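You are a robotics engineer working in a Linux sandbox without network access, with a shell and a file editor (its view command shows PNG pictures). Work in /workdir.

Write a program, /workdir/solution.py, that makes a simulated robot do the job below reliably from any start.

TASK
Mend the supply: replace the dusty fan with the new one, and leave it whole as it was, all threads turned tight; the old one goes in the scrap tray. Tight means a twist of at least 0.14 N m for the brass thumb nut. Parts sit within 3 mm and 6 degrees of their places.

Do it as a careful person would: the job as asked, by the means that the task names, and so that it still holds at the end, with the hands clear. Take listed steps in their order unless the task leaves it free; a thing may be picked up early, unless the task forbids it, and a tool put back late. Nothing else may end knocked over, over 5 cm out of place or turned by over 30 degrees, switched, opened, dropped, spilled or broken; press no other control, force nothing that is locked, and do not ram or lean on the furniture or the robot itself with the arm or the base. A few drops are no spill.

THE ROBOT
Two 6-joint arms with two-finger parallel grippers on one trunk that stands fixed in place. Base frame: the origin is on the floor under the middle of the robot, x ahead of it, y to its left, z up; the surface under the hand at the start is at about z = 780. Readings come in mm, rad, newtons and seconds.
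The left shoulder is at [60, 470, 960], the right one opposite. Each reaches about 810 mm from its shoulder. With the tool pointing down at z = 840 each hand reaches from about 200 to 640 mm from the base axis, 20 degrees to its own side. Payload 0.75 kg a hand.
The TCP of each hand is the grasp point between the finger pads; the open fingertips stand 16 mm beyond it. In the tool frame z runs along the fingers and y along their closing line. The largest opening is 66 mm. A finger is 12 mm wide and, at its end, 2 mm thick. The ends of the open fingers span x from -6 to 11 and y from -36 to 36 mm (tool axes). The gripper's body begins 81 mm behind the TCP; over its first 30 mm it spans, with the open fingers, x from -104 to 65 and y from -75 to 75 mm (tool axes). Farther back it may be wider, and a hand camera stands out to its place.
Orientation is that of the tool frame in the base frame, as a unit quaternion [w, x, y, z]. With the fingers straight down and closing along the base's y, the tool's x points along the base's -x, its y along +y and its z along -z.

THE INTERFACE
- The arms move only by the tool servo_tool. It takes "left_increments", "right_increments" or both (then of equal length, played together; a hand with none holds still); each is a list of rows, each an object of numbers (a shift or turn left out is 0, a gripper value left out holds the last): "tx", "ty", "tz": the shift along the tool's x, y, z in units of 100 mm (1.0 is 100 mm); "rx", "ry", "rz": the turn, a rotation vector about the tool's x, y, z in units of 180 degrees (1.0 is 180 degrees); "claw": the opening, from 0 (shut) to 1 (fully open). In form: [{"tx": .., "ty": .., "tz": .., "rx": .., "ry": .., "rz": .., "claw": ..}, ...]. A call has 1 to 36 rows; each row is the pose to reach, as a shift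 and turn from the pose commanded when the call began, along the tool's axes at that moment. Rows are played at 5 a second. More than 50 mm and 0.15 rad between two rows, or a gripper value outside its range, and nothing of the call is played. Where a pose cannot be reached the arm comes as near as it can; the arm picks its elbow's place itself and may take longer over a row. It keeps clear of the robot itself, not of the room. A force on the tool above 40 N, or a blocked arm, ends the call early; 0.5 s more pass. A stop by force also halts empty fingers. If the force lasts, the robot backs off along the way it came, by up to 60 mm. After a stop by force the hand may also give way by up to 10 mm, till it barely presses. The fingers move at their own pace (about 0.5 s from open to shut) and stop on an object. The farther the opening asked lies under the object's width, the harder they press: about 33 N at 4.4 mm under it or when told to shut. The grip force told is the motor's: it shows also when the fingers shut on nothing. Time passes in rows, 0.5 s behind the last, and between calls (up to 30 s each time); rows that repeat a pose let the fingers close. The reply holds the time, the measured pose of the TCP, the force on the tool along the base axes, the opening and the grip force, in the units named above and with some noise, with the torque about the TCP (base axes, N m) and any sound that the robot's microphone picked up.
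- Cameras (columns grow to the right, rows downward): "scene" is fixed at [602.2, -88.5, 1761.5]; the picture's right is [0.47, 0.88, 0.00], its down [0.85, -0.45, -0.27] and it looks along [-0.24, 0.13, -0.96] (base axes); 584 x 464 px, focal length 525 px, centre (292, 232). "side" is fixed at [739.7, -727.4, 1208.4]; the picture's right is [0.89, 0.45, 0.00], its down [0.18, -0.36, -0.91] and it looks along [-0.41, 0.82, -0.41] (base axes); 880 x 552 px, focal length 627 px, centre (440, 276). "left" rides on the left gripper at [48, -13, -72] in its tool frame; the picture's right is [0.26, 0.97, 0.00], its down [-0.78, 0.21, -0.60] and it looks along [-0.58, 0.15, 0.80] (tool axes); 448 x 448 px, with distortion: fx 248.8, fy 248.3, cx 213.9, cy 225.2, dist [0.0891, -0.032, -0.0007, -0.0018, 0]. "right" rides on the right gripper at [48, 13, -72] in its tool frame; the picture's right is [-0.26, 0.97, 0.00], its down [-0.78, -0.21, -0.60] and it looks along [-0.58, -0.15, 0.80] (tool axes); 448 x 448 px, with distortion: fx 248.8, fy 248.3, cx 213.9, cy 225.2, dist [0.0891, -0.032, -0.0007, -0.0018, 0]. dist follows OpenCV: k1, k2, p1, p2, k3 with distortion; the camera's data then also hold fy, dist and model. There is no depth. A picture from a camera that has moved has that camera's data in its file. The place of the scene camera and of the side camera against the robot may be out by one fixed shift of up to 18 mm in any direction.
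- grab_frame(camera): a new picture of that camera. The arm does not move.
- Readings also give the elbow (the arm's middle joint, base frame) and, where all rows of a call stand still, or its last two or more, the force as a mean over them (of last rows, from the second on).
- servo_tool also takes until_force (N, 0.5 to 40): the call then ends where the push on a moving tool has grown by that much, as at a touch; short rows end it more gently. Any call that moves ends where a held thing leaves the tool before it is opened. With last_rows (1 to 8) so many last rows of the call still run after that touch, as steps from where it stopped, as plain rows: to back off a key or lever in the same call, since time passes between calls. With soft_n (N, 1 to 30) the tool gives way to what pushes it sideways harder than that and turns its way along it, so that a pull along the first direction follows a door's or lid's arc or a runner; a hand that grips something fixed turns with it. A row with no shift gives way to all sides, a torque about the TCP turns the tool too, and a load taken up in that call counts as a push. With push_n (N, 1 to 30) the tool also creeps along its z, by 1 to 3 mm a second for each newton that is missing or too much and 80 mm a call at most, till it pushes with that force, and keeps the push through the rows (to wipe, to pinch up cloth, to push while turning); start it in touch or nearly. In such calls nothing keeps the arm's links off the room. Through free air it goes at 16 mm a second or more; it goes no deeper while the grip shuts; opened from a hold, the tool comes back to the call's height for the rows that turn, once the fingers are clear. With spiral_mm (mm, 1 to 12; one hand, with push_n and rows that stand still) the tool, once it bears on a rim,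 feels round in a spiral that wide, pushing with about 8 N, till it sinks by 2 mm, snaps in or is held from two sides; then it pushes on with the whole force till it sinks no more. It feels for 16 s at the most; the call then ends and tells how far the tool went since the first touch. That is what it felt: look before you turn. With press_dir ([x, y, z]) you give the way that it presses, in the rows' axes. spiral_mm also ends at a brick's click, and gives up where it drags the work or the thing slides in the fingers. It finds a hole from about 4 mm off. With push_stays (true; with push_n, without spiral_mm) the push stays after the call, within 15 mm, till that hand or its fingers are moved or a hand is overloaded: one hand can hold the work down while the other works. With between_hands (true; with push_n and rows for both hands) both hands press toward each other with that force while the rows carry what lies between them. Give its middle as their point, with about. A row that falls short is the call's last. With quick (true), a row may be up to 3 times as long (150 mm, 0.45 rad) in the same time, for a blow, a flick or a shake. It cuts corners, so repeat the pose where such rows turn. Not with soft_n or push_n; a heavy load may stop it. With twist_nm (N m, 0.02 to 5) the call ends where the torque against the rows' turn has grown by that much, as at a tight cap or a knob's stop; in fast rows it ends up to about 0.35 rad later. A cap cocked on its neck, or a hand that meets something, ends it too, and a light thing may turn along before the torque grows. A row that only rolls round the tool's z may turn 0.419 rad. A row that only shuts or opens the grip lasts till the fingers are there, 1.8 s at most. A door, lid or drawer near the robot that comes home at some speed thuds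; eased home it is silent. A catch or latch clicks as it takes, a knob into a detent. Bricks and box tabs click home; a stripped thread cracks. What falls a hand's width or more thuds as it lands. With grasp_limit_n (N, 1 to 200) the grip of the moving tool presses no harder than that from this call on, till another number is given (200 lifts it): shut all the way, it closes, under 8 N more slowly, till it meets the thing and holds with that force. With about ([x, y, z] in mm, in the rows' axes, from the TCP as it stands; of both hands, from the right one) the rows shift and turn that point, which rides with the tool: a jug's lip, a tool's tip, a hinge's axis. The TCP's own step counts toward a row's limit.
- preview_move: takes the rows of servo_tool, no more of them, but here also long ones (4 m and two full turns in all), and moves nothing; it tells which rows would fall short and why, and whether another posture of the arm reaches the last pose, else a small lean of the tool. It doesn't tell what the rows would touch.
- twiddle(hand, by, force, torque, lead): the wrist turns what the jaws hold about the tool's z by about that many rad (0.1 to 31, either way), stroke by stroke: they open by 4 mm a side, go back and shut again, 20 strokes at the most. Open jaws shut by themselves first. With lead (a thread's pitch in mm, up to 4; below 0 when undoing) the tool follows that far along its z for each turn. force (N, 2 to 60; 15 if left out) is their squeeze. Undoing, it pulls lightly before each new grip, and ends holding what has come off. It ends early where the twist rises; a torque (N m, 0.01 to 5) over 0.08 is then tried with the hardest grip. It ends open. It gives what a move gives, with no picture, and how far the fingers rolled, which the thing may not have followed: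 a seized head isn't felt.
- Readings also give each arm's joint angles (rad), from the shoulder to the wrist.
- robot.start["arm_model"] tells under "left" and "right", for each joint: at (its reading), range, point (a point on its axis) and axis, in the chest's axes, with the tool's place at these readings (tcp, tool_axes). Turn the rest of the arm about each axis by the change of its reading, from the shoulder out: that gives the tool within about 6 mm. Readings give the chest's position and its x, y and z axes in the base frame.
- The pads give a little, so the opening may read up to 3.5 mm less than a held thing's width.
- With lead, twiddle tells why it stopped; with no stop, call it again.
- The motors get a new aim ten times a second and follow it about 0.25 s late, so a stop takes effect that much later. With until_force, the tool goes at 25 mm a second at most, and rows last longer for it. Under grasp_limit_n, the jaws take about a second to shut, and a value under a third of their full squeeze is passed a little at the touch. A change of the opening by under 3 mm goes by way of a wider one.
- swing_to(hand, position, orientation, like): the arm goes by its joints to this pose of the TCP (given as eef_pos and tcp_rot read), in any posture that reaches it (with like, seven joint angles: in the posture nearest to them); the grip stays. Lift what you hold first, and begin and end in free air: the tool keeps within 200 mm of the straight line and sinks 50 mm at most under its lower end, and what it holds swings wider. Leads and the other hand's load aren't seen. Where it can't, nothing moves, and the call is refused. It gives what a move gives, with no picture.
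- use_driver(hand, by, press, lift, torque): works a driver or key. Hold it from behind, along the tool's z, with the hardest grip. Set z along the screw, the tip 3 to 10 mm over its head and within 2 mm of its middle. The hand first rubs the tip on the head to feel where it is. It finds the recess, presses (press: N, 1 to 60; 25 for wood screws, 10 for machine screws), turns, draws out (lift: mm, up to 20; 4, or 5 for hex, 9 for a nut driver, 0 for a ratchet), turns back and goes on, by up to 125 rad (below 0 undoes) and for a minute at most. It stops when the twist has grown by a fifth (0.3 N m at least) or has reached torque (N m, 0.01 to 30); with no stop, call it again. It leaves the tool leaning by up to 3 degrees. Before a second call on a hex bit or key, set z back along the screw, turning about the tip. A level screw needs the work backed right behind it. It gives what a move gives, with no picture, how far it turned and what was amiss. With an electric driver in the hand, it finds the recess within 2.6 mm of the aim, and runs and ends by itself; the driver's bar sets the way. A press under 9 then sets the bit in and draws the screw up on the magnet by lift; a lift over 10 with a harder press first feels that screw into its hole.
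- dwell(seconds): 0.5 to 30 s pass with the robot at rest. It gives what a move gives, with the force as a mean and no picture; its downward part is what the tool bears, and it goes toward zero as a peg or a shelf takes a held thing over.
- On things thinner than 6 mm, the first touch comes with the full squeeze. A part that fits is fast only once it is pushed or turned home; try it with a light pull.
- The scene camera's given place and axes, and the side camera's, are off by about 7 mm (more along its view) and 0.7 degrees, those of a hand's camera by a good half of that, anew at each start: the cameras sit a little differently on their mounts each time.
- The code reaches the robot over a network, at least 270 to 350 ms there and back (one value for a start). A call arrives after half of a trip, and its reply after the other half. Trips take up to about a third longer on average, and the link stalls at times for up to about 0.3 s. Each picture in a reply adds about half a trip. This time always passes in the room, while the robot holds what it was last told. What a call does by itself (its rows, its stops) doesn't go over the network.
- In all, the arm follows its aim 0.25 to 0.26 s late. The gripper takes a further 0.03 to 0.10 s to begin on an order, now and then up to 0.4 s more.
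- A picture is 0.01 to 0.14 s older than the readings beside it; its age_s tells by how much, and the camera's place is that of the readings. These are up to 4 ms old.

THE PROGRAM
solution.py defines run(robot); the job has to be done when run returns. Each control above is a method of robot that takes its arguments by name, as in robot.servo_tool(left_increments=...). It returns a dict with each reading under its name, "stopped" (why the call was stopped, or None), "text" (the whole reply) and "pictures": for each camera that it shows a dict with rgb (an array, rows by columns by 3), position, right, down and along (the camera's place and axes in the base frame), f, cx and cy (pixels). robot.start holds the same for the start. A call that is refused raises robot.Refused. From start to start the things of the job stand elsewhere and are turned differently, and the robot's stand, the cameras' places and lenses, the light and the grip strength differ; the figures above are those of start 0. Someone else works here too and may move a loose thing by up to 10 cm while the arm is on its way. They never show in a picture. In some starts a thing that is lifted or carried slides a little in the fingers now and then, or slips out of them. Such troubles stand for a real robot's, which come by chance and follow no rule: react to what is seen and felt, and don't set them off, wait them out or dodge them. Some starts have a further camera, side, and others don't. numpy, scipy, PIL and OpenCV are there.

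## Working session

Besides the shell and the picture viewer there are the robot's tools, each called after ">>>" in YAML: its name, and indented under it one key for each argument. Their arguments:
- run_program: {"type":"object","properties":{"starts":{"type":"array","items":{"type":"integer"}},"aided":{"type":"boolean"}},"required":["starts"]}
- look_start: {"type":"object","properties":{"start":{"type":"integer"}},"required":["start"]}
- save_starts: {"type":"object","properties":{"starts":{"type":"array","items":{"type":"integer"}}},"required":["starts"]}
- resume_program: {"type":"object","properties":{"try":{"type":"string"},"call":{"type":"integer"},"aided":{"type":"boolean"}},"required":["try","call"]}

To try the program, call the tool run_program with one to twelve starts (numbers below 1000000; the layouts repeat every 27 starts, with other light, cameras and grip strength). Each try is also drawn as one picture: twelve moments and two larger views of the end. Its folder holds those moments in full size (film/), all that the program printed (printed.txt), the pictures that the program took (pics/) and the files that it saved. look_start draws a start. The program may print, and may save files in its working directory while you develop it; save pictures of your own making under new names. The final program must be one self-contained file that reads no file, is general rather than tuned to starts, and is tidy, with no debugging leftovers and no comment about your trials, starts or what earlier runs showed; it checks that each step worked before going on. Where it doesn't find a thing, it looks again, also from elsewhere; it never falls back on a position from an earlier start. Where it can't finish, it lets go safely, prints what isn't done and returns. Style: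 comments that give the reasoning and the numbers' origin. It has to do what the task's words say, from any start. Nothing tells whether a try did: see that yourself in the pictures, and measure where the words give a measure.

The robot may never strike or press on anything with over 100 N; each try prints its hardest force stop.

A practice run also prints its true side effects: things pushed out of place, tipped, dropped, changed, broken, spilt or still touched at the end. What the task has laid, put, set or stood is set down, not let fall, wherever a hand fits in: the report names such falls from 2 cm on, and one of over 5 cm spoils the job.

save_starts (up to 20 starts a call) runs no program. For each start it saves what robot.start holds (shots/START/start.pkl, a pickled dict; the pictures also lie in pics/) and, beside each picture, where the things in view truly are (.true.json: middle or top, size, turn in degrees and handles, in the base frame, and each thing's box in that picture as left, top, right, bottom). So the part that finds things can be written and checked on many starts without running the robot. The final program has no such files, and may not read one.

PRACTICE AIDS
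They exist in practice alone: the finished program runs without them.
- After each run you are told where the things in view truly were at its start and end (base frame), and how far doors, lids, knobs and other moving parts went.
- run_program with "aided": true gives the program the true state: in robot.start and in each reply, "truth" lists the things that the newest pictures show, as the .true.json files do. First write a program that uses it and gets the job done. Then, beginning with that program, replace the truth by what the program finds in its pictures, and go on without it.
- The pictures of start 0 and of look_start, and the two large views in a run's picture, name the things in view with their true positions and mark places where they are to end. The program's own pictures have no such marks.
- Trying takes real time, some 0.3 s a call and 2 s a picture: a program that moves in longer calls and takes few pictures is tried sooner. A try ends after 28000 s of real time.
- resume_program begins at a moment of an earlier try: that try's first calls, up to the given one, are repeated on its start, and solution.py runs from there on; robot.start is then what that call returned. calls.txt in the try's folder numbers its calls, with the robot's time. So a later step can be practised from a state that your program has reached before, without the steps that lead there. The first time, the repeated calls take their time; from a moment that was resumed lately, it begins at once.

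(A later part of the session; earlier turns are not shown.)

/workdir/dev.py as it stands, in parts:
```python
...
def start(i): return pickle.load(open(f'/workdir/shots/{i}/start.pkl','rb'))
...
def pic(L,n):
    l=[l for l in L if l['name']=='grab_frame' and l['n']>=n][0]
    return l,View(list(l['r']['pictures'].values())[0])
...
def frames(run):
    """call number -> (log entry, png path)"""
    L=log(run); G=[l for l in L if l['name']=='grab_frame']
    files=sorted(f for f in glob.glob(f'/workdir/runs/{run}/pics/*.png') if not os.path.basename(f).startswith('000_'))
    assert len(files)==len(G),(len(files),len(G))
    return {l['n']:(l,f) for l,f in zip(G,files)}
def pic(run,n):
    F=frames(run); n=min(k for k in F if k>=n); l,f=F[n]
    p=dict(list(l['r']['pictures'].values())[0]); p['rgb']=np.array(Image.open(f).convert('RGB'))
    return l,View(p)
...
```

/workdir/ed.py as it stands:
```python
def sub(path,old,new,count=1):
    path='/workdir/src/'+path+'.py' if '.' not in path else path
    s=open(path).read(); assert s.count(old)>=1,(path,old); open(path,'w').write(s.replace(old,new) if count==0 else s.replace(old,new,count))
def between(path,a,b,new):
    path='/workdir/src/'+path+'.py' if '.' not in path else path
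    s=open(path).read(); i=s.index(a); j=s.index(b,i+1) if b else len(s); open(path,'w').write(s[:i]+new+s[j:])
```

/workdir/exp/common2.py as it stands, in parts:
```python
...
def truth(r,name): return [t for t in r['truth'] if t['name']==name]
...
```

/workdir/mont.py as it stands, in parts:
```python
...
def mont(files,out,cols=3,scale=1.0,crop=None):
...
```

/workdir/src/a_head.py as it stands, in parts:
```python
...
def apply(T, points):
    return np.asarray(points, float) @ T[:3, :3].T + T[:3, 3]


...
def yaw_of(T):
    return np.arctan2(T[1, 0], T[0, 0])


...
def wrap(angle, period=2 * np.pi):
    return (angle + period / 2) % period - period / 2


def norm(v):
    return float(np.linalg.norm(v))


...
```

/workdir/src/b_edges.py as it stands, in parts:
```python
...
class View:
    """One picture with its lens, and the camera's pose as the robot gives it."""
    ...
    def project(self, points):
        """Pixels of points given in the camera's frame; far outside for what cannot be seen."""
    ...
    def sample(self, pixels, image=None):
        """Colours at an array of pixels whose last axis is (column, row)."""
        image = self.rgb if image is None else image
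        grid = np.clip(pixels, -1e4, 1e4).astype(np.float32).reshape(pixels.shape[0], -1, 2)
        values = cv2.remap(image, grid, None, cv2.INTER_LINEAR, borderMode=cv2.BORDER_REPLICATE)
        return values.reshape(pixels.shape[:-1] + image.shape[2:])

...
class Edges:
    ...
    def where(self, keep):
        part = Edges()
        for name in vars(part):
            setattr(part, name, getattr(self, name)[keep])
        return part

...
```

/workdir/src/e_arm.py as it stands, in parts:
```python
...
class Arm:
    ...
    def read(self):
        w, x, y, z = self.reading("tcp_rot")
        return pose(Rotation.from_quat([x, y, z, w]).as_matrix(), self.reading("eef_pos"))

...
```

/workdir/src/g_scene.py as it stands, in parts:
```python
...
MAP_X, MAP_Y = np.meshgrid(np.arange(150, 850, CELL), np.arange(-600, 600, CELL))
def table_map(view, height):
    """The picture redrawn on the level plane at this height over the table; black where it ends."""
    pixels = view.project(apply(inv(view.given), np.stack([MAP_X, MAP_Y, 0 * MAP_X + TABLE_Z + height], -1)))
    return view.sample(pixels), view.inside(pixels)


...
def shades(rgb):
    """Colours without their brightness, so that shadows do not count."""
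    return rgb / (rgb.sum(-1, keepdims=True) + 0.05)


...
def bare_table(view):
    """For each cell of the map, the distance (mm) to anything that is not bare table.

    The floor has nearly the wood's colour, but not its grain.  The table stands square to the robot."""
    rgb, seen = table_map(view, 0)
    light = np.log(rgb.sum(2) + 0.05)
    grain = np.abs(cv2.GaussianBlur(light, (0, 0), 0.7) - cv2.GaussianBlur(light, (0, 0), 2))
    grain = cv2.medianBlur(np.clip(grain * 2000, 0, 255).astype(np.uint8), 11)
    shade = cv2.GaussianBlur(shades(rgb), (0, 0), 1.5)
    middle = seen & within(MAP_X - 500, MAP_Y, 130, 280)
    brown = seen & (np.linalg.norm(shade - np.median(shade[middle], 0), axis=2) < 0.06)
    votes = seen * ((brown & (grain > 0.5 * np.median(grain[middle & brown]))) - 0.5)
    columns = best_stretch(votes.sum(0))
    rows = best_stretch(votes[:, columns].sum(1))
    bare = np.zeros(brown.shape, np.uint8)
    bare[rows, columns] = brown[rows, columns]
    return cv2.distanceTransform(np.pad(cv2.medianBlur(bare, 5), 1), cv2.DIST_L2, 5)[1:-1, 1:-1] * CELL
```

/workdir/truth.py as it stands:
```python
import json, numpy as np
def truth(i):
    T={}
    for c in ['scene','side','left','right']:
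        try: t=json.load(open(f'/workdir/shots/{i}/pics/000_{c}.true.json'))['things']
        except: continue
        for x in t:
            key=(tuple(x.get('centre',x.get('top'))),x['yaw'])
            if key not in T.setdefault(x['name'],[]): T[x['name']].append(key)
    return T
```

```bash
cd /workdir && cat > t70.py <<'E'
# colour of the fans' frames in logged views
from dev import *
P=np.array([(sx*a,sy*b,20) for sx in(-1,1) for sy in(-1,1) for a,b in((22.5,15.5),(15.5,22.5))])
R={}
for d in sorted(glob.glob('runs/01[34]_start*')):
    run=d.split('/')[1]; F=frames(run)
    for n,(l,_) in F.items():
        for f in l.get('fits',[]):
            if f['kind'] in('dusty fan','new fan'):
                v=pic(run,n)[1]; c=shades(v.sample(v.project(apply(f['T'],P))))
                R.setdefault(f['kind'],[]).append(np.median(c[:,2]-c[:,0]))
for k,v in R.items(): print(k,len(v),np.percentile(v,[0,1,10,50,90,99,100]))
E
python3 t70.py
cat > t20.py <<'E'
from dev import *
import time,os,sys
from multiprocessing import Pool
def job(i):
    v=View(start(i)['pictures']['scene']); T=truth(i); out=[]
    for f,n,per in ((supply_in_scene,'power supply',360),(new_fan_in_scene,'new fan',90),(tray_in_scene,'scrap tray',180)):
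        P=f(v); t=T.get(n,[((0,0,0),0)])[0]
        out.append(None if P is None else np.r_[P[:2,3]-t[0][:2],wrap(np.degrees(yaw_of(P))-t[1],per)].round().astype(int).tolist())
    B=bare_table(v); ok=B>0
    return i,out,[MAP_X[ok].min(),MAP_X[ok].max(),MAP_Y[ok].min(),MAP_Y[ok].max()]
if __name__=='__main__':
    S=sorted((int(s) for s in os.listdir('shots')),key=lambda i:(i%27,i))
    for i,out,e in Pool(2).map(job,S): print(i%27,i,out,np.array(e).astype(int))
E
time python3 t20.py
```

```text
dusty fan 137 [-0.24 -0.23 -0.23 -0.21 -0.19 -0.17 -0.17]
new fan 320 [-0.    0.05  0.08  0.18  0.23  0.26  0.28]
0 0 [[0, 4, -2], [3, 7, -1], [-2, 2, -1]] [ 250  837 -402  587]
0 27 [[22, 16, -2], [18, 14, -1], [23, 17, -1]] [ 275  837 -387  587]
0 54 [[4, -4, -2], [6, -8, -1], [3, -6, -1]] [ 247  837 -410  587]
0 81 [[4, -1, 2], [0, -3, -1], [8, 4, -5]] [ 247  837 -397  470]
1 1 [[11, -4, -1], [12, -4, 2], [11, -8, -3]] [ 260  800 -417  570]
1 28 [[-6, -6, -1], [-8, -6, 2], [-2, -6, 1]] [ 232  727 -365  432]
1 55 [[24, 6, -1], [22, 4, 2], [28, 10, 5]] [ 275  705 -400  447]
2 2 [[9, -5, 0], [12, -2, 1], [12, -5, 1]] [ 247  830 -300  515]
2 29 [[-4, -5, 0], [-6, -4, 1], [-3, -5, 1]] [ 237  837 -297  407]
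2 83 [[16, -5, 0], [14, -4, 1], [17, -2, 1]] [ 260  815 -297  407]
3 3 [[14, -8, -1], [13, -10, 2], [11, -6, -1]] [ 357  837 -307  587]
3 30 [[-18, -18, -1], [-14, -13, 2], [-12, -20, -1]] [ 317  837 -322  557]
3 57 [[-6, 2, -1], [-7, 2, 2], [-9, 4, -1]] [ 345  837 -297  587]
4 4 [[6, -22, -2], [1, -25, 0], [1, -20, 2]] [ 295  837 -427  587]
4 31 [[-12, -12, -2], [-14, -12, 0], [-14, -12, 2]] [ 277  837 -407  535]
4 85 [[28, 1, -2], [28, -2, 0], [26, 0, -2]] [ 315  837 -405  587]
5 5 [[-8, 20, 2], [-7, 20, -2], [-6, 24, -1]] [ 295  800 -320  445]
5 32 [[-18, 2, -2], [-14, 2, 6], [-18, 2, -1]] [ 270  837 -347  587]
6 6 [[14, 0, -1], [12, -3, 5], [14, 5, 2]] [ 305  837 -347  587]
6 33 [[-16, 5, -1], [-16, 0, -5], [-21, 5, -2]] [ 272  730 -342  480]
6 60 [[4, 0, -1], [4, -3, -5], [6, 0, 2]] [ 307  837 -360  587]
6 87 [[-6, 0, -1], [-4, -3, -5], [-6, -2, -2]] [ 295  837 -360  587]
7 7 [[20, 5, -1], [19, 6, 2], [22, 17, 87]] [ 262  767 -297  407]
7 34 [[-10, 12, -1], [-11, 10, 2], [-10, 12, -1]] [ 245  632 -292  432]
7 61 [[-16, 5, -1], [-18, 0, 2], [-20, 4, -1]] [ 220  837 -302  565]
7 88 [[-18, 5, -1], [-18, 0, 2], [-20, 2, -1]] [ 220  837 -302  377]
8 8 [[-11, -8, 0], [-8, -12, -1], [-14, -5, -3]] [ 332  837 -397  435]
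8 35 [[-4, 0, 0], [-4, -4, 3], [-4, 2, 1]] [ 337  835 -400  587]
8 89 [[-4, -10, 0], [-4, -14, -1], [-6, -8, 1]] [ 337  732 -415  420]
9 9 [[8, 8, -2], [6, 7, -2], [18, 0, 89]] [ 260  617 -295  440]
9 36 [[6, -21, -2], [4, -18, -2], [5, -20, 1]] [ 257  710 -320  407]
9 90 [[-10, -4, 2], [-8, 0, -2], [-5, 0, 1]] [ 247  695 -302  440]
10 10 [[-29, 18, -1], [-32, 16, 0], [-30, 8, -84]] [ 232  837 -330  587]
10 37 [[8, 3, -1], [8, 6, 0], [30, 18, -16]] [ 250  690 -352  462]
10 64 [[8, -2, -1], [4, -6, 0], [22, -32, -28]] [ 252  837 -355  517]
10 91 [[16, 20, -1], [16, 24, 0], None] [ 255  802 -332  537]
11 11 [[-6, -18, -1], [-7, -20, -1], [-8, -18, 1]] [ 237  837 -410  460]
11 38 [[24, -12, -1], [23, -10, -1], [24, -10, -3]] [ 257  837 -465  515]
11 92 [[-1, 0, -1], [-7, -4, -1], [-18, 0, -3]] [ 242  830 -452  587]
12 12 [[18, 17, 1], [17, 16, 4], [18, 17, 1]] [ 270  800 -387  382]
12 39 [[-10, -10, 1], [-8, -9, 4], [-10, -6, 1]] [ 237  837 -407  587]
12 93 [[13, 0, 1], [14, 4, 4], [12, 2, 1]] [ 267  837 -402  557]
13 13 [[6, 6, -1], [0, 2, 4], [2, 8, 0]] [ 250  837 -382  587]
13 40 [[16, 8, -1], [15, 4, 0], [14, 8, 0]] [ 262  837 -385  510]
13 94 [[16, 11, 3], [15, 14, 4], [24, 15, 0]] [ 257  837 -375  587]
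14 14 [[6, 0, 2], [8, -2, 1], [5, 4, -1]] [ 265  837 -395  385]
14 41 [[4, 12, 2], [5, 13, 1], [5, 9, -1]] [ 245  837 -392  587]
14 95 [[4, 5, 2], [5, 0, 1], [5, 4, -1]] [ 257  837 -405  587]
15 15 [[8, 8, 2], [6, 2, 0], [8, 8, 1]] [ 247  810 -527  417]
15 42 [[0, 12, 2], [-2, 12, 0], [0, 13, 1]] [ 240  837 -435  442]
15 96 [[-2, 10, 2], [-4, 7, 0], [-2, 8, 1]] [ 240  832 -432  370]
16 16 [[-14, -6, -1], [-12, -4, -2], [-12, -3, 2]] [ 227  835 -410  587]
16 43 [[-4, 11, -1], [-4, 10, -2], [-4, 12, 2]] [ 250  837 -397  587]
16 97 [[19, -9, -1], [18, -7, -2], [18, -3, 2]] [ 260  700 -405  472]
17 17 [[-6, -5, 1], [-3, -8, 4], [-4, -2, -1]] [ 292  682 -452  337]
17 44 [[-10, 0, 1], [-10, -1, 0], [-12, -19, -85]] [ 287  832 -460  527]
17 98 [[7, 18, 1], [10, 19, 4], [6, 21, 3]] [ 310  632 -440  297]
18 18 [[23, -2, -3], [26, -2, -3], [24, -4, 1]] [ 275  837 -510  395]
18 45 [[-10, -7, 1], [-14, -5, -3], [-9, -4, 1]] [ 225  615 -507  290]
18 99 [[16, 8, 1], [16, 8, -3], [21, -9, 81]] [ 257  837 -497  587]
19 19 [[12, -3, 0], [10, -4, 3], [655, -82, 48]] [ 352  837 -402  567]
19 46 [[-12, -10, 0], [-14, -14, 3], [-16, -8, -1]] [ 322  830 -400  452]
19 100 [[0, 0, 0], [-7, -4, 3], [638, -75, 48]] [ 335  837 -387  467]
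20 20 [[5, -10, 2], [2, -12, 2], [12, -10, -1]] [ 247  392 -405  447]
20 47 [[8, -12, -2], [8, -12, 2], [4, -13, -1]] [ 250  752 -417  587]
20 101 [[-10, 10, -2], [-15, 8, 2], [-14, 7, -1]] [ 235  837 -395  525]
21 21 [[13, 2, 2], [10, 6, -1], [24, -3, 13]] [ 255  837 -360  587]
21 48 [[3, 12, -2], [3, 10, -1], [-1, 14, 1]] [ 257  837 -337  587]
21 102 [[28, -1, -2], [30, -2, -1], [29, 0, 1]] [ 275  635 -355  542]
22 22 [[1, 2, -1], [2, -4, 1], [0, -1, -2]] [ 247  837 -345  557]
22 49 [[-14, 22, -1], [-21, 18, 1], [-17, 22, -2]] [ 227  367 -317  512]
22 103 [[-12, -16, -1], [-18, -22, 1], [-14, -16, -2]] [ 230  665 -350  587]
23 23 [[9, 7, 0], [8, 11, -1], [9, 2, -1]] [ 252  837 -372  587]
23 50 [[4, -6, 0], [6, -2, 3], [4, -5, -1]] [ 242  837 -350  587]
24 24 [[-2, -4, 2], [-6, -6, 1], [612, -225, 76]] [ 290  837 -510  587]
24 51 [[6, -12, -2], [4, -14, 1], [4, -10, -1]] [ 297  837 -510  502]
25 25 [[-6, -15, 1], [-7, -15, 1], [-12, -15, 0]] [ 242  837 -412  587]
25 52 [[16, 15, 1], [16, 14, 1], [18, 18, 0]] [ 260  757 -385  537]
26 26 [[-10, -21, -2], [-10, -22, 3], [-10, -22, 0]] [ 242  610 -320  490]
26 53 [[-3, -21, -2], [-6, -30, 3], [-4, -19, 0]] [ 240  837 -317  587]
real	1m3.746s
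user	2m4.046s
sys	0m1.503s
```

```bash
cd /workdir && cat t65.py && cat > t71.py <<'E'
from dev import *
import sys
ims=[]
for i in map(int,sys.argv[1:]):
    v=View(start(i)['pictures']['scene']); B=bare_table(v)
    im=(255*table_map(v,0)[0][:,:,::-1]).astype('u1'); im[B==0]=im[B==0]*0.6; im[B>45,1]=220
    im=np.ascontiguousarray(im.transpose(1,0,2)[::-1,::-1]); cv2.putText(im,str(i),(3,14),0,.5,(0,255,0)); ims.append(im)
mont.mont(ims,'v/m.png',3,1)
E
python3 t71.py 20 49 45 19 24 91 64 15 11
```

```text
from dev import *
import sys
ims=[]
for run in sys.argv[1:]:
    F=frames(run); n=min(k for k,(l,f) in F.items() if l['kw']['camera']=='scene'); l,v=pic(run,n)
    rgb,seen=table_map(v,0); b=bare_table(v)
    im=(255*rgb[:,:,::-1]).astype('u1').copy()
    for th,c in((0.1,(0,255,0)),(30,(255,0,0))):
        cs,_=cv2.findContours((b>th).astype('u1'),cv2.RETR_LIST,cv2.CHAIN_APPROX_NONE); cv2.drawContours(im,cs,-1,c,1)
    for x in (250,300): cv2.line(im,(int((x-150)/CELL),0),(int((x-150)/CELL),15),(0,0,255))
    cv2.putText(im,run[-2:],(100,14),0,.5,(0,255,0)); ims.append(im)
mont.mont(ims,'v/m.png',6,1)
```

View /workdir/v/m.png

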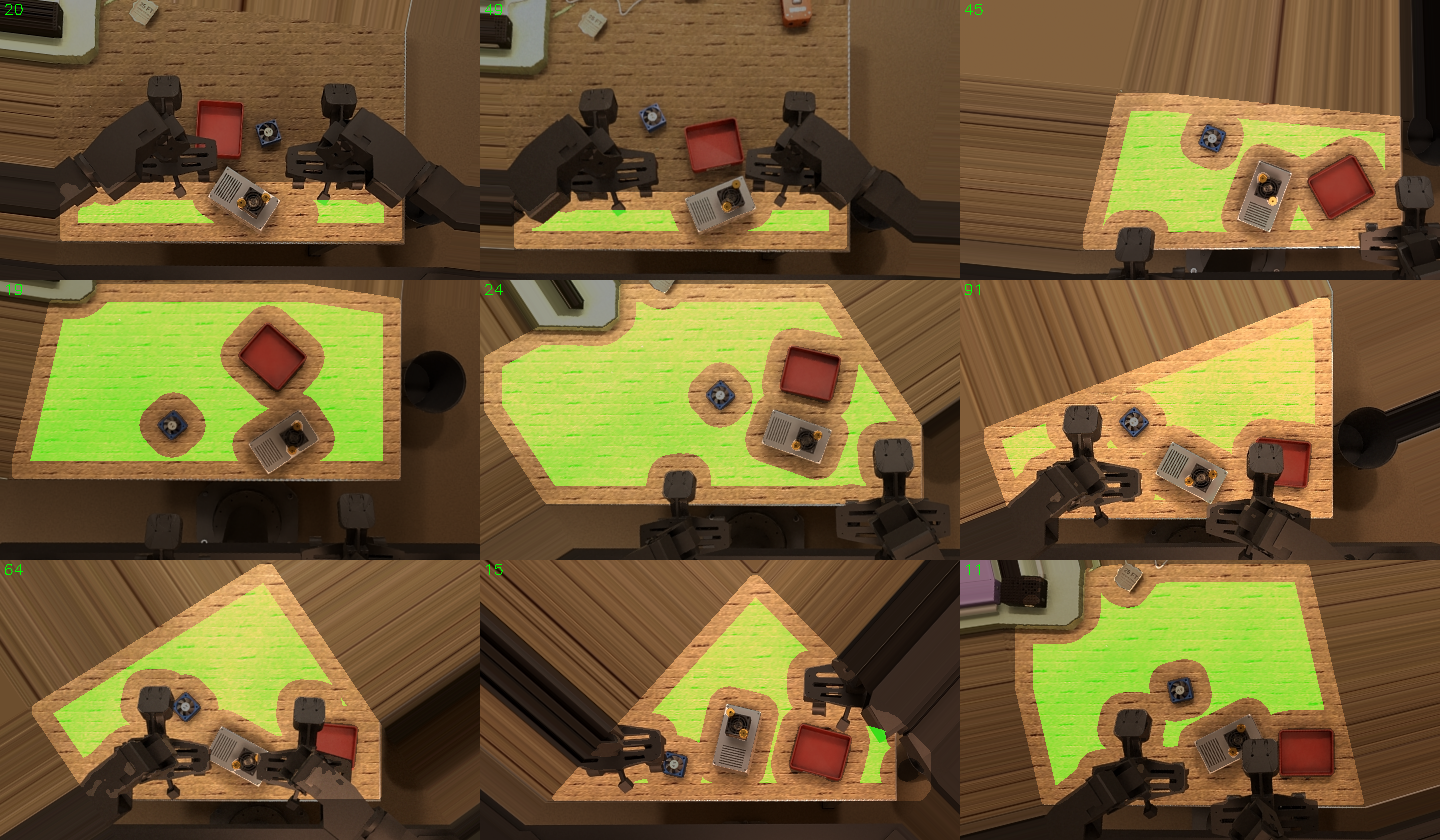

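```bash
cd /workdir && python3 - <<'E'
from ed import *
sub('g_scene',"""    votes = seen * ((brown & (grain > 0.5 * np.median(grain[middle & brown]))) - 0.5)
""","""    # What is not brown may stand on the table or beside it, so it hardly counts.
    votes = np.where(brown, np.sign(grain - 0.5 * np.median(grain[middle & brown])), -0.2 * seen)
""")
E
cat > t72.py <<'E'
from dev import *
import time,os,sys
from multiprocessing import Pool
def job(i):
    S=start(i); T=truth(i); res=[]
    for cam in('left','right'):
        v=View(S['pictures'][cam]); out=[]
        for f,n,per in ((supply_in_scene,'power supply',360),(new_fan_in_scene,'new fan',90),(tray_in_scene,'scrap tray',180)):
            P=f(v); t=T.get(n,[((0,0,0),0)])[0]
            out.append('-' if P is None else '%d/%d'%(norm(P[:2,3]-t[0][:2]),wrap(np.degrees(yaw_of(P))-t[1],per)))
        res.append(out)
    B=bare_table(View(S['pictures']['scene'])); ok=B>0
    return i,res,[MAP_X[ok].min(),MAP_X[ok].max(),MAP_Y[ok].min(),MAP_Y[ok].max()],S['pictures']['scene']['position']
if __name__=='__main__':
    S=sorted((int(s) for s in os.listdir('shots')),key=lambda i:(i%27,i))
    for i,out,e,p in Pool(2).map(job,S): print(i%27,i,' '.join(out[0]),'|',' '.join(out[1]),np.array(e).astype(int),np.array(p).astype(int))
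E
python3 t72.py
```

```text
0 0 69/174 13/-1 - | - 695/-21 7/3 [ 182  837 -405  587] [ 602  -88 1761]
0 27 - 17/-1 - | 8/2 692/-13 7/3 [ 202  837 -392  587] [ 588  -58 1767]
0 54 - 22/-1 - | 13/2 696/-21 12/3 [ 190  837 -412  587] [ 441 -116 1793]
0 81 - 23/-5 - | 5/2 692/-21 6/3 [ 240  837 -405  472] [ 117   62 1763]
1 1 - 7/2 - | - - 21/-3 [ 257  805 -417  570] [ 658 -119 2013]
1 28 - 1/2 - | - 530/44 16/1 [ 230  727 -495  432] [ 418   42 1700]
1 55 - 6/2 - | - 538/-42 21/1 [ 210  705 -400  435] [ 578 -168 1664]
2 2 56/-180 260/-23 - | - - 7/89 [ 245  830 -352  515] [ 313  137 1684]
2 29 29/0 262/-23 - | - - 19/89 [ 235  837 -310  582] [ 406   17 1690]
2 83 - 265/-23 - | - - 9/1 [ 257  825 -307  525] [ 541  139 1704]
3 3 10/3 22/10 - | - - 36/-1 [ 357  837 -307  587] [ 636 -194 1680]
3 30 - 30/10 - | - - 25/-1 [ 317  837 -327  557] [ 605   83 1692]
3 57 - 24/10 - | - - 30/-1 [ 337  837 -297  587] [ 629 -130 1690]
4 4 19/2 41/4 - | - - - [ 292  837 -427  587] [ 643 -140 1687]
4 31 - 32/4 - | 14/2 - 26/2 [ 267  837 -415  535] [ 298  138 1754]
4 85 - 34/4 - | - - 23/82 [ 312  837 -397  587] [ 565 -219 1693]
5 5 - 13/6 - | - 522/-38 11/-5 [ 280  800 -345  445] [ 517   89 1721]
5 32 76/-178 10/6 - | - - 16/-1 [ 267  837 -350  587] [ 761  164 2006]
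6 6 22/-1 27/-5 - | - - 42/-90 [ 305  837 -347  587] [ 531 -182 1737]
6 33 22/3 25/-5 - | - - 47/-90 [ 270  730 -342  480] [ 659  104 1719]
6 60 18/-1 22/-5 - | - - 46/-90 [ 292  837 -360  587] [ 512 -142 1750]
6 87 20/-1 22/-5 - | - - 40/-90 [ 290  837 -360  587] [ 642 -152 1712]
7 7 - 58/2 - | - 502/-16 40/3 [ 257  767 -297  407] [ 295  -18 1728]
7 34 30/3 47/2 - | - 377/-2 51/3 [ 227  632 -295  435] [ 588  -31 1701]
7 61 41/-1 63/2 - | - 474/-12 37/3 [ 217  837 -302  580] [ 456 -186 1711]
7 88 - 53/2 - | - - - [ 215  837 -302  387] [ 332 -121 1726]
8 8 - 11/-5 435/5 | - 586/-37 36/-3 [ 330  837 -402  435] [ 592  158 1703]
8 35 - 14/-5 372/85 | - - 31/-3 [ 337  835 -400  587] [ 634 -264 1698]
8 89 - 13/-5 - | - 146/23 19/-3 [ 335  732 -415  420] [ 514  -54 1753]
9 9 8/-2 - - | - 11/-2 7/-3 [ 195  620 -297  440] [ 550  -14 1688]
9 36 10/2 451/-10 - | - 14/-2 13/-3 [ 242  710 -325  407] [ 616   76 1661]
9 90 7/-2 462/-10 - | - 17/-2 17/-3 [ 232  695 -302  440] [ 627  119 1658]
10 10 - 10/0 - | 10/3 534/-40 10/4 [ 207  837 -330  587] [ 444 -229 2045]
10 37 - 9/0 - | 9/3 529/40 18/4 [ 242  690 -355  462] [ 320   -6 1717]
10 64 6/-1 8/0 - | 8/7 - 16/4 [ 177  837 -362  517] [ 349  -97 1716]
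10 91 - 7/0 - | - 133/20 18/8 [ 192  805 -335  537] [ 334  -14 1717]
11 11 - 9/-1 - | 13/-1 - 23/-3 [ 177  837 -400  482] [ 427 -203 1684]
11 38 - 7/-1 - | - - 11/-3 [ 257  837 -465  515] [ 687   35 1981]
11 92 - 3/-1 - | - - 21/-3 [ 240  832 -452  587] [ 189 -122 1679]
12 12 - 543/12 - | - 11/-4 20/-3 [ 257  800 -385  522] [ 547 -181 1719]
12 39 - 547/12 - | - 15/-4 20/-3 [ 232  837 -407  587] [ 461 -287 2086]
12 93 7/1 556/16 - | - 12/-4 20/-3 [ 255  837 -402  557] [ 684  109 2028]
13 13 - 17/4 - | - 694/12 - [ 247  837 -395  587] [ 429  -22 1753]
13 40 20/-1 30/4 - | 15/3 - 28/0 [ 260  837 -387  510] [ 549  161 1722]
13 94 - 23/4 - | - 597/30 57/-56 [ 247  837 -392  587] [ 129 -107 1714]
14 14 - 10/1 - | - 633/-7 16/-1 [ 190  837 -397  385] [ 369   51 1750]
14 41 - 7/1 - | - 619/-19 8/-1 [ 242  837 -392  587] [ 634 -328 2025]
14 95 - 7/1 - | 17/-2 - 21/-1 [ 242  837 -405  587] [ 515 -167 1723]
15 15 - 14/0 - | - 562/14 15/1 [ 247  810 -527  417] [ 148 -155 1717]
15 42 7/-2 17/0 30/21 | - 562/30 7/1 [ 232  837 -440  570] [  46 -134 1694]
15 96 - 21/-4 - | - - 0/1 [ 235  832 -502  372] [  41   20 1685]
16 16 15/3 365/-26 - | - 42/-2 66/86 [ 225  835 -410  587] [ 617 -155 1686]
16 43 9/3 13/-2 - | - 32/2 - [ 240  837 -397  587] [ 572 -341 2022]
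16 97 6/3 360/-22 - | - 27/-2 52/-90 [ 257  702 -405  472] [ 648  -84 1675]
17 17 - 19/4 - | - 521/30 18/-1 [ 287  682 -452  340] [ 675 -163 1664]
17 44 - 20/4 - | 30/1 132/-16 29/-1 [ 175  832 -460  527] [ 320 -154 1720]
17 98 - 17/4 - | - 510/30 16/-1 [ 277  632 -442  300] [ 634 -121 1681]
18 18 - 24/-3 - | - - 17/1 [ 257  837 -510  395] [ 769  -59 1984]
18 45 - 24/-3 - | - 528/-39 23/-3 [ 175  615 -512  282] [ 547 -191 1698]
18 99 - 21/-3 - | - 505/23 24/1 [ 252  837 -497  587] [ 491 -321 2056]
19 19 - 12/3 242/40 | - 582/-29 - [ 350  837 -405  567] [ 556  -46 1755]
19 46 - 10/3 21/-89 | 3/0 - 12/-1 [ 322  830 -402  452] [ 614  172 1729]
19 100 - 20/3 630/-40 | - 590/-37 - [ 332  837 -395  470] [ 516   95 1755]
20 20 - 391/38 9/-5 | 9/2 13/2 - [ 245  837 -412  455] [ 121  -11 1682]
20 47 9/-1 400/34 11/-1 | 5/-1 4/2 - [ 250  752 -417  587] [ 608  -77 1647]
20 101 5/2 395/34 11/-5 | 12/2 - - [ 232  837 -395  572] [ 204 -117 1697]
21 21 - 11/-1 - | - - 14/-3 [ 190  837 -367  587] [ 376  126 1757]
21 48 - 13/-1 - | - - 12/-3 [ 242  837 -337  587] [ 699  313 2019]
21 102 9/-2 13/-1 - | - - 10/-3 [ 265  635 -355  547] [ 637   27 1703]
22 22 14/-5 6/-7 - | 36/3 - - [ 237  837 -355  557] [ 380  -35 1710]
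22 49 29/-5 12/1 - | 27/3 - - [ 222  837 -325  552] [ 137   25 1689]
22 103 26/-5 12/-7 - | - - - [ 227  837 -365  587] [ 115  -17 1685]
23 23 - 15/3 - | - 822/-21 27/-1 [ 250  837 -372  587] [ 445 -147 1768]
23 50 - 16/3 - | - 669/-13 26/-1 [ 240  837 -355  587] [ 617  375 2056]
24 24 - 13/1 - | - 107/21 - [ 287  837 -510  587] [ 458 -178 1741]
24 51 - 10/1 - | - - 24/87 [ 297  837 -510  502] [ 585 -126 1737]
25 25 19/-3 16/-9 15/20 | - - 23/0 [ 240  837 -415  587] [ 547  132 1710]
25 52 8/-3 11/1 18/12 | - - 28/0 [ 257  762 -385  540] [ 471   15 1732]
26 26 - 10/3 - | - 667/-37 11/-4 [ 177  610 -332  490] [ 633   46 1702]
26 53 8/2 17/3 - | - - 26/-4 [ 240  837 -317  587] [ 261  -64 1735]
```

```bash
cd /workdir && cat > t73.py <<'E'
from dev import *
import inspect
src=open('src/g_scene.py').read()
V={}
for w in ('0.2','0.6','1.0'):
    g=dict(globals()); exec(src.replace('-0.2 * seen','-%s * seen'%w),g); V[w]=g['bare_table']
def ext(B): ok=B>0; return np.array([MAP_X[ok].min(),MAP_X[ok].max(),MAP_Y[ok].min(),MAP_Y[ok].max()]).astype(int)
R=[]
for d in glob.glob('runs/01[234]_start*'):
    run=d.split('/')[1]; i=int(run.split('start')[1])
    F=frames(run); n=min(k for k,(l,f) in F.items() if l['kw']['camera']=='scene'); l,v=pic(run,n)
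    R.append((i%27,i,[ext(f(v)) for f in V.values()]))
for r in sorted(R,key=lambda r:r[:2]): print(r[0],r[1],*r[2])
print()
for i in (0,54,10,64,91,11,14,44,45,21,26,9,20,49): 
    v=View(start(i)['pictures']['scene']); print(i,*[ext(f(v)) for f in V.values()])
E
python3 t73.py
```

```text
0 0 [ 237  837 -405  587] [ 237  837 -402  587] [ 237  837 -402  587]
1 1 [ 245  805 -415  570] [ 247  802 -417  567] [ 260  800 -417  570]
1 82 [ 225  835 -405  587] [ 225  835 -405  587] [ 227  835 -405  587]
2 56 [ 225  837 -260  587] [ 225  837 -260  587] [ 225  837 -260  587]
3 3 [ 357  837 -307  587] [ 357  837 -307  587] [ 357  837 -307  587]
3 84 [ 322  837 -317  477] [ 322  837 -315  477] [ 322  837 -315  477]
4 58 [ 297  837 -390  587] [ 297  837 -390  587] [ 300  837 -390  587]
5 59 [ 292  837 -330  587] [ 292  837 -330  587] [ 297  837 -330  587]
5 86 [ 277  837 -372  587] [ 280  837 -372  587] [ 280  837 -372  587]
6 6 [ 305  837 -347  587] [ 305  837 -347  587] [ 305  837 -347  587]
7 7 [ 255  767 -300  410] [ 257  767 -300  410] [ 257  767 -300  410]
8 62 [ 347  837 -392  445] [ 350  837 -392  445] [ 350  837 -392  445]
9 63 [ 257  720 -302  425] [ 257  720 -300  425] [ 257  720 -295  425]
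10 10 [ 207  837 -330  587] [ 207  837 -330  587] [ 210  837 -330  587]
11 65 [ 227  777 -435  420] [ 227  777 -435  420] [ 230  777 -435  420]
12 66 [ 242  747 -377  380] [ 242  747 -377  380] [ 242  747 -377  380]
13 67 [ 230  837 -405  587] [ 230  837 -405  587] [ 230  837 -400  587]
14 68 [ 242  837 -420  587] [ 242  837 -420  587] [ 242  837 -420  587]
15 69 [ 227  837 -450  587] [ 230  837 -450  587] [ 232  837 -450  587]
16 70 [ 207  837 -420  587] [ 207  837 -420  587] [ 210  837 -420  587]
17 71 [ 302  837 -452  342] [ 302  837 -452  342] [ 307  837 -452  340]
18 72 [ 235  695 -505  240] [ 235  695 -505  240] [ 235  695 -505  240]
19 19 [ 350  837 -405  567] [ 352  837 -402  567] [ 352  837 -402  567]
19 73 [ 340  802 -412  582] [ 340  802 -412  582] [ 340  802 -412  582]
20 74 [ 235  830 -420  557] [ 235  822 -417  557] [ 237  820 -415  555]
21 75 [ 222  690 -340  587] [ 222  690 -340  587] [ 222  690 -340  587]
22 76 [ 230  837 -342  587] [ 232  837 -340  587] [ 235  837 -340  587]
23 77 [ 232  822 -335  587] [ 232  822 -332  587] [ 232  822 -332  587]
24 24 [ 285  837 -555  587] [ 287  837 -555  587] [ 290  837 -542  587]
24 78 [ 270  837 -590  587] [ 272  837 -520  587] [ 275  837 -515  587]
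25 79 [ 232  837 -410  587] [ 232  837 -410  587] [ 235  837 -410  587]
26 80 [ 257  837 -292  587] [ 257  837 -292  587] [ 257  837 -292  587]

0 [ 182  837 -405  587] [ 237  837 -402  587] [ 250  837 -402  587]
54 [ 190  837 -412  587] [ 247  837 -410  587] [ 247  837 -410  587]
10 [ 207  837 -330  587] [ 212  837 -330  587] [ 232  837 -330  587]
64 [ 177  837 -362  517] [ 250  837 -355  517] [ 252  837 -355  517]
91 [ 192  805 -335  537] [ 250  802 -332  537] [ 255  802 -332  537]
11 [ 177  837 -400  482] [ 232  837 -412  480] [ 237  837 -410  460]
14 [ 190  837 -397  385] [ 247  837 -395  390] [ 265  837 -395  385]
44 [ 175  832 -460  527] [ 175  832 -460  527] [ 287  832 -460  527]
45 [ 175  615 -512  282] [ 222  615 -507  290] [ 225  615 -507  290]
21 [ 190  837 -367  587] [ 252  837 -362  587] [ 255  837 -360  587]
26 [ 177  610 -332  490] [ 227  610 -332  492] [ 242  610 -320  490]
9 [ 195  620 -297  440] [ 250  620 -297  440] [ 260  620 -295  440]
20 [ 245  837 -412  455] [ 247  792 -412  455] [ 247  392 -405  447]
49 [ 222  837 -325  552] [ 225  765 -325  547] [ 227  367 -317  512]
```

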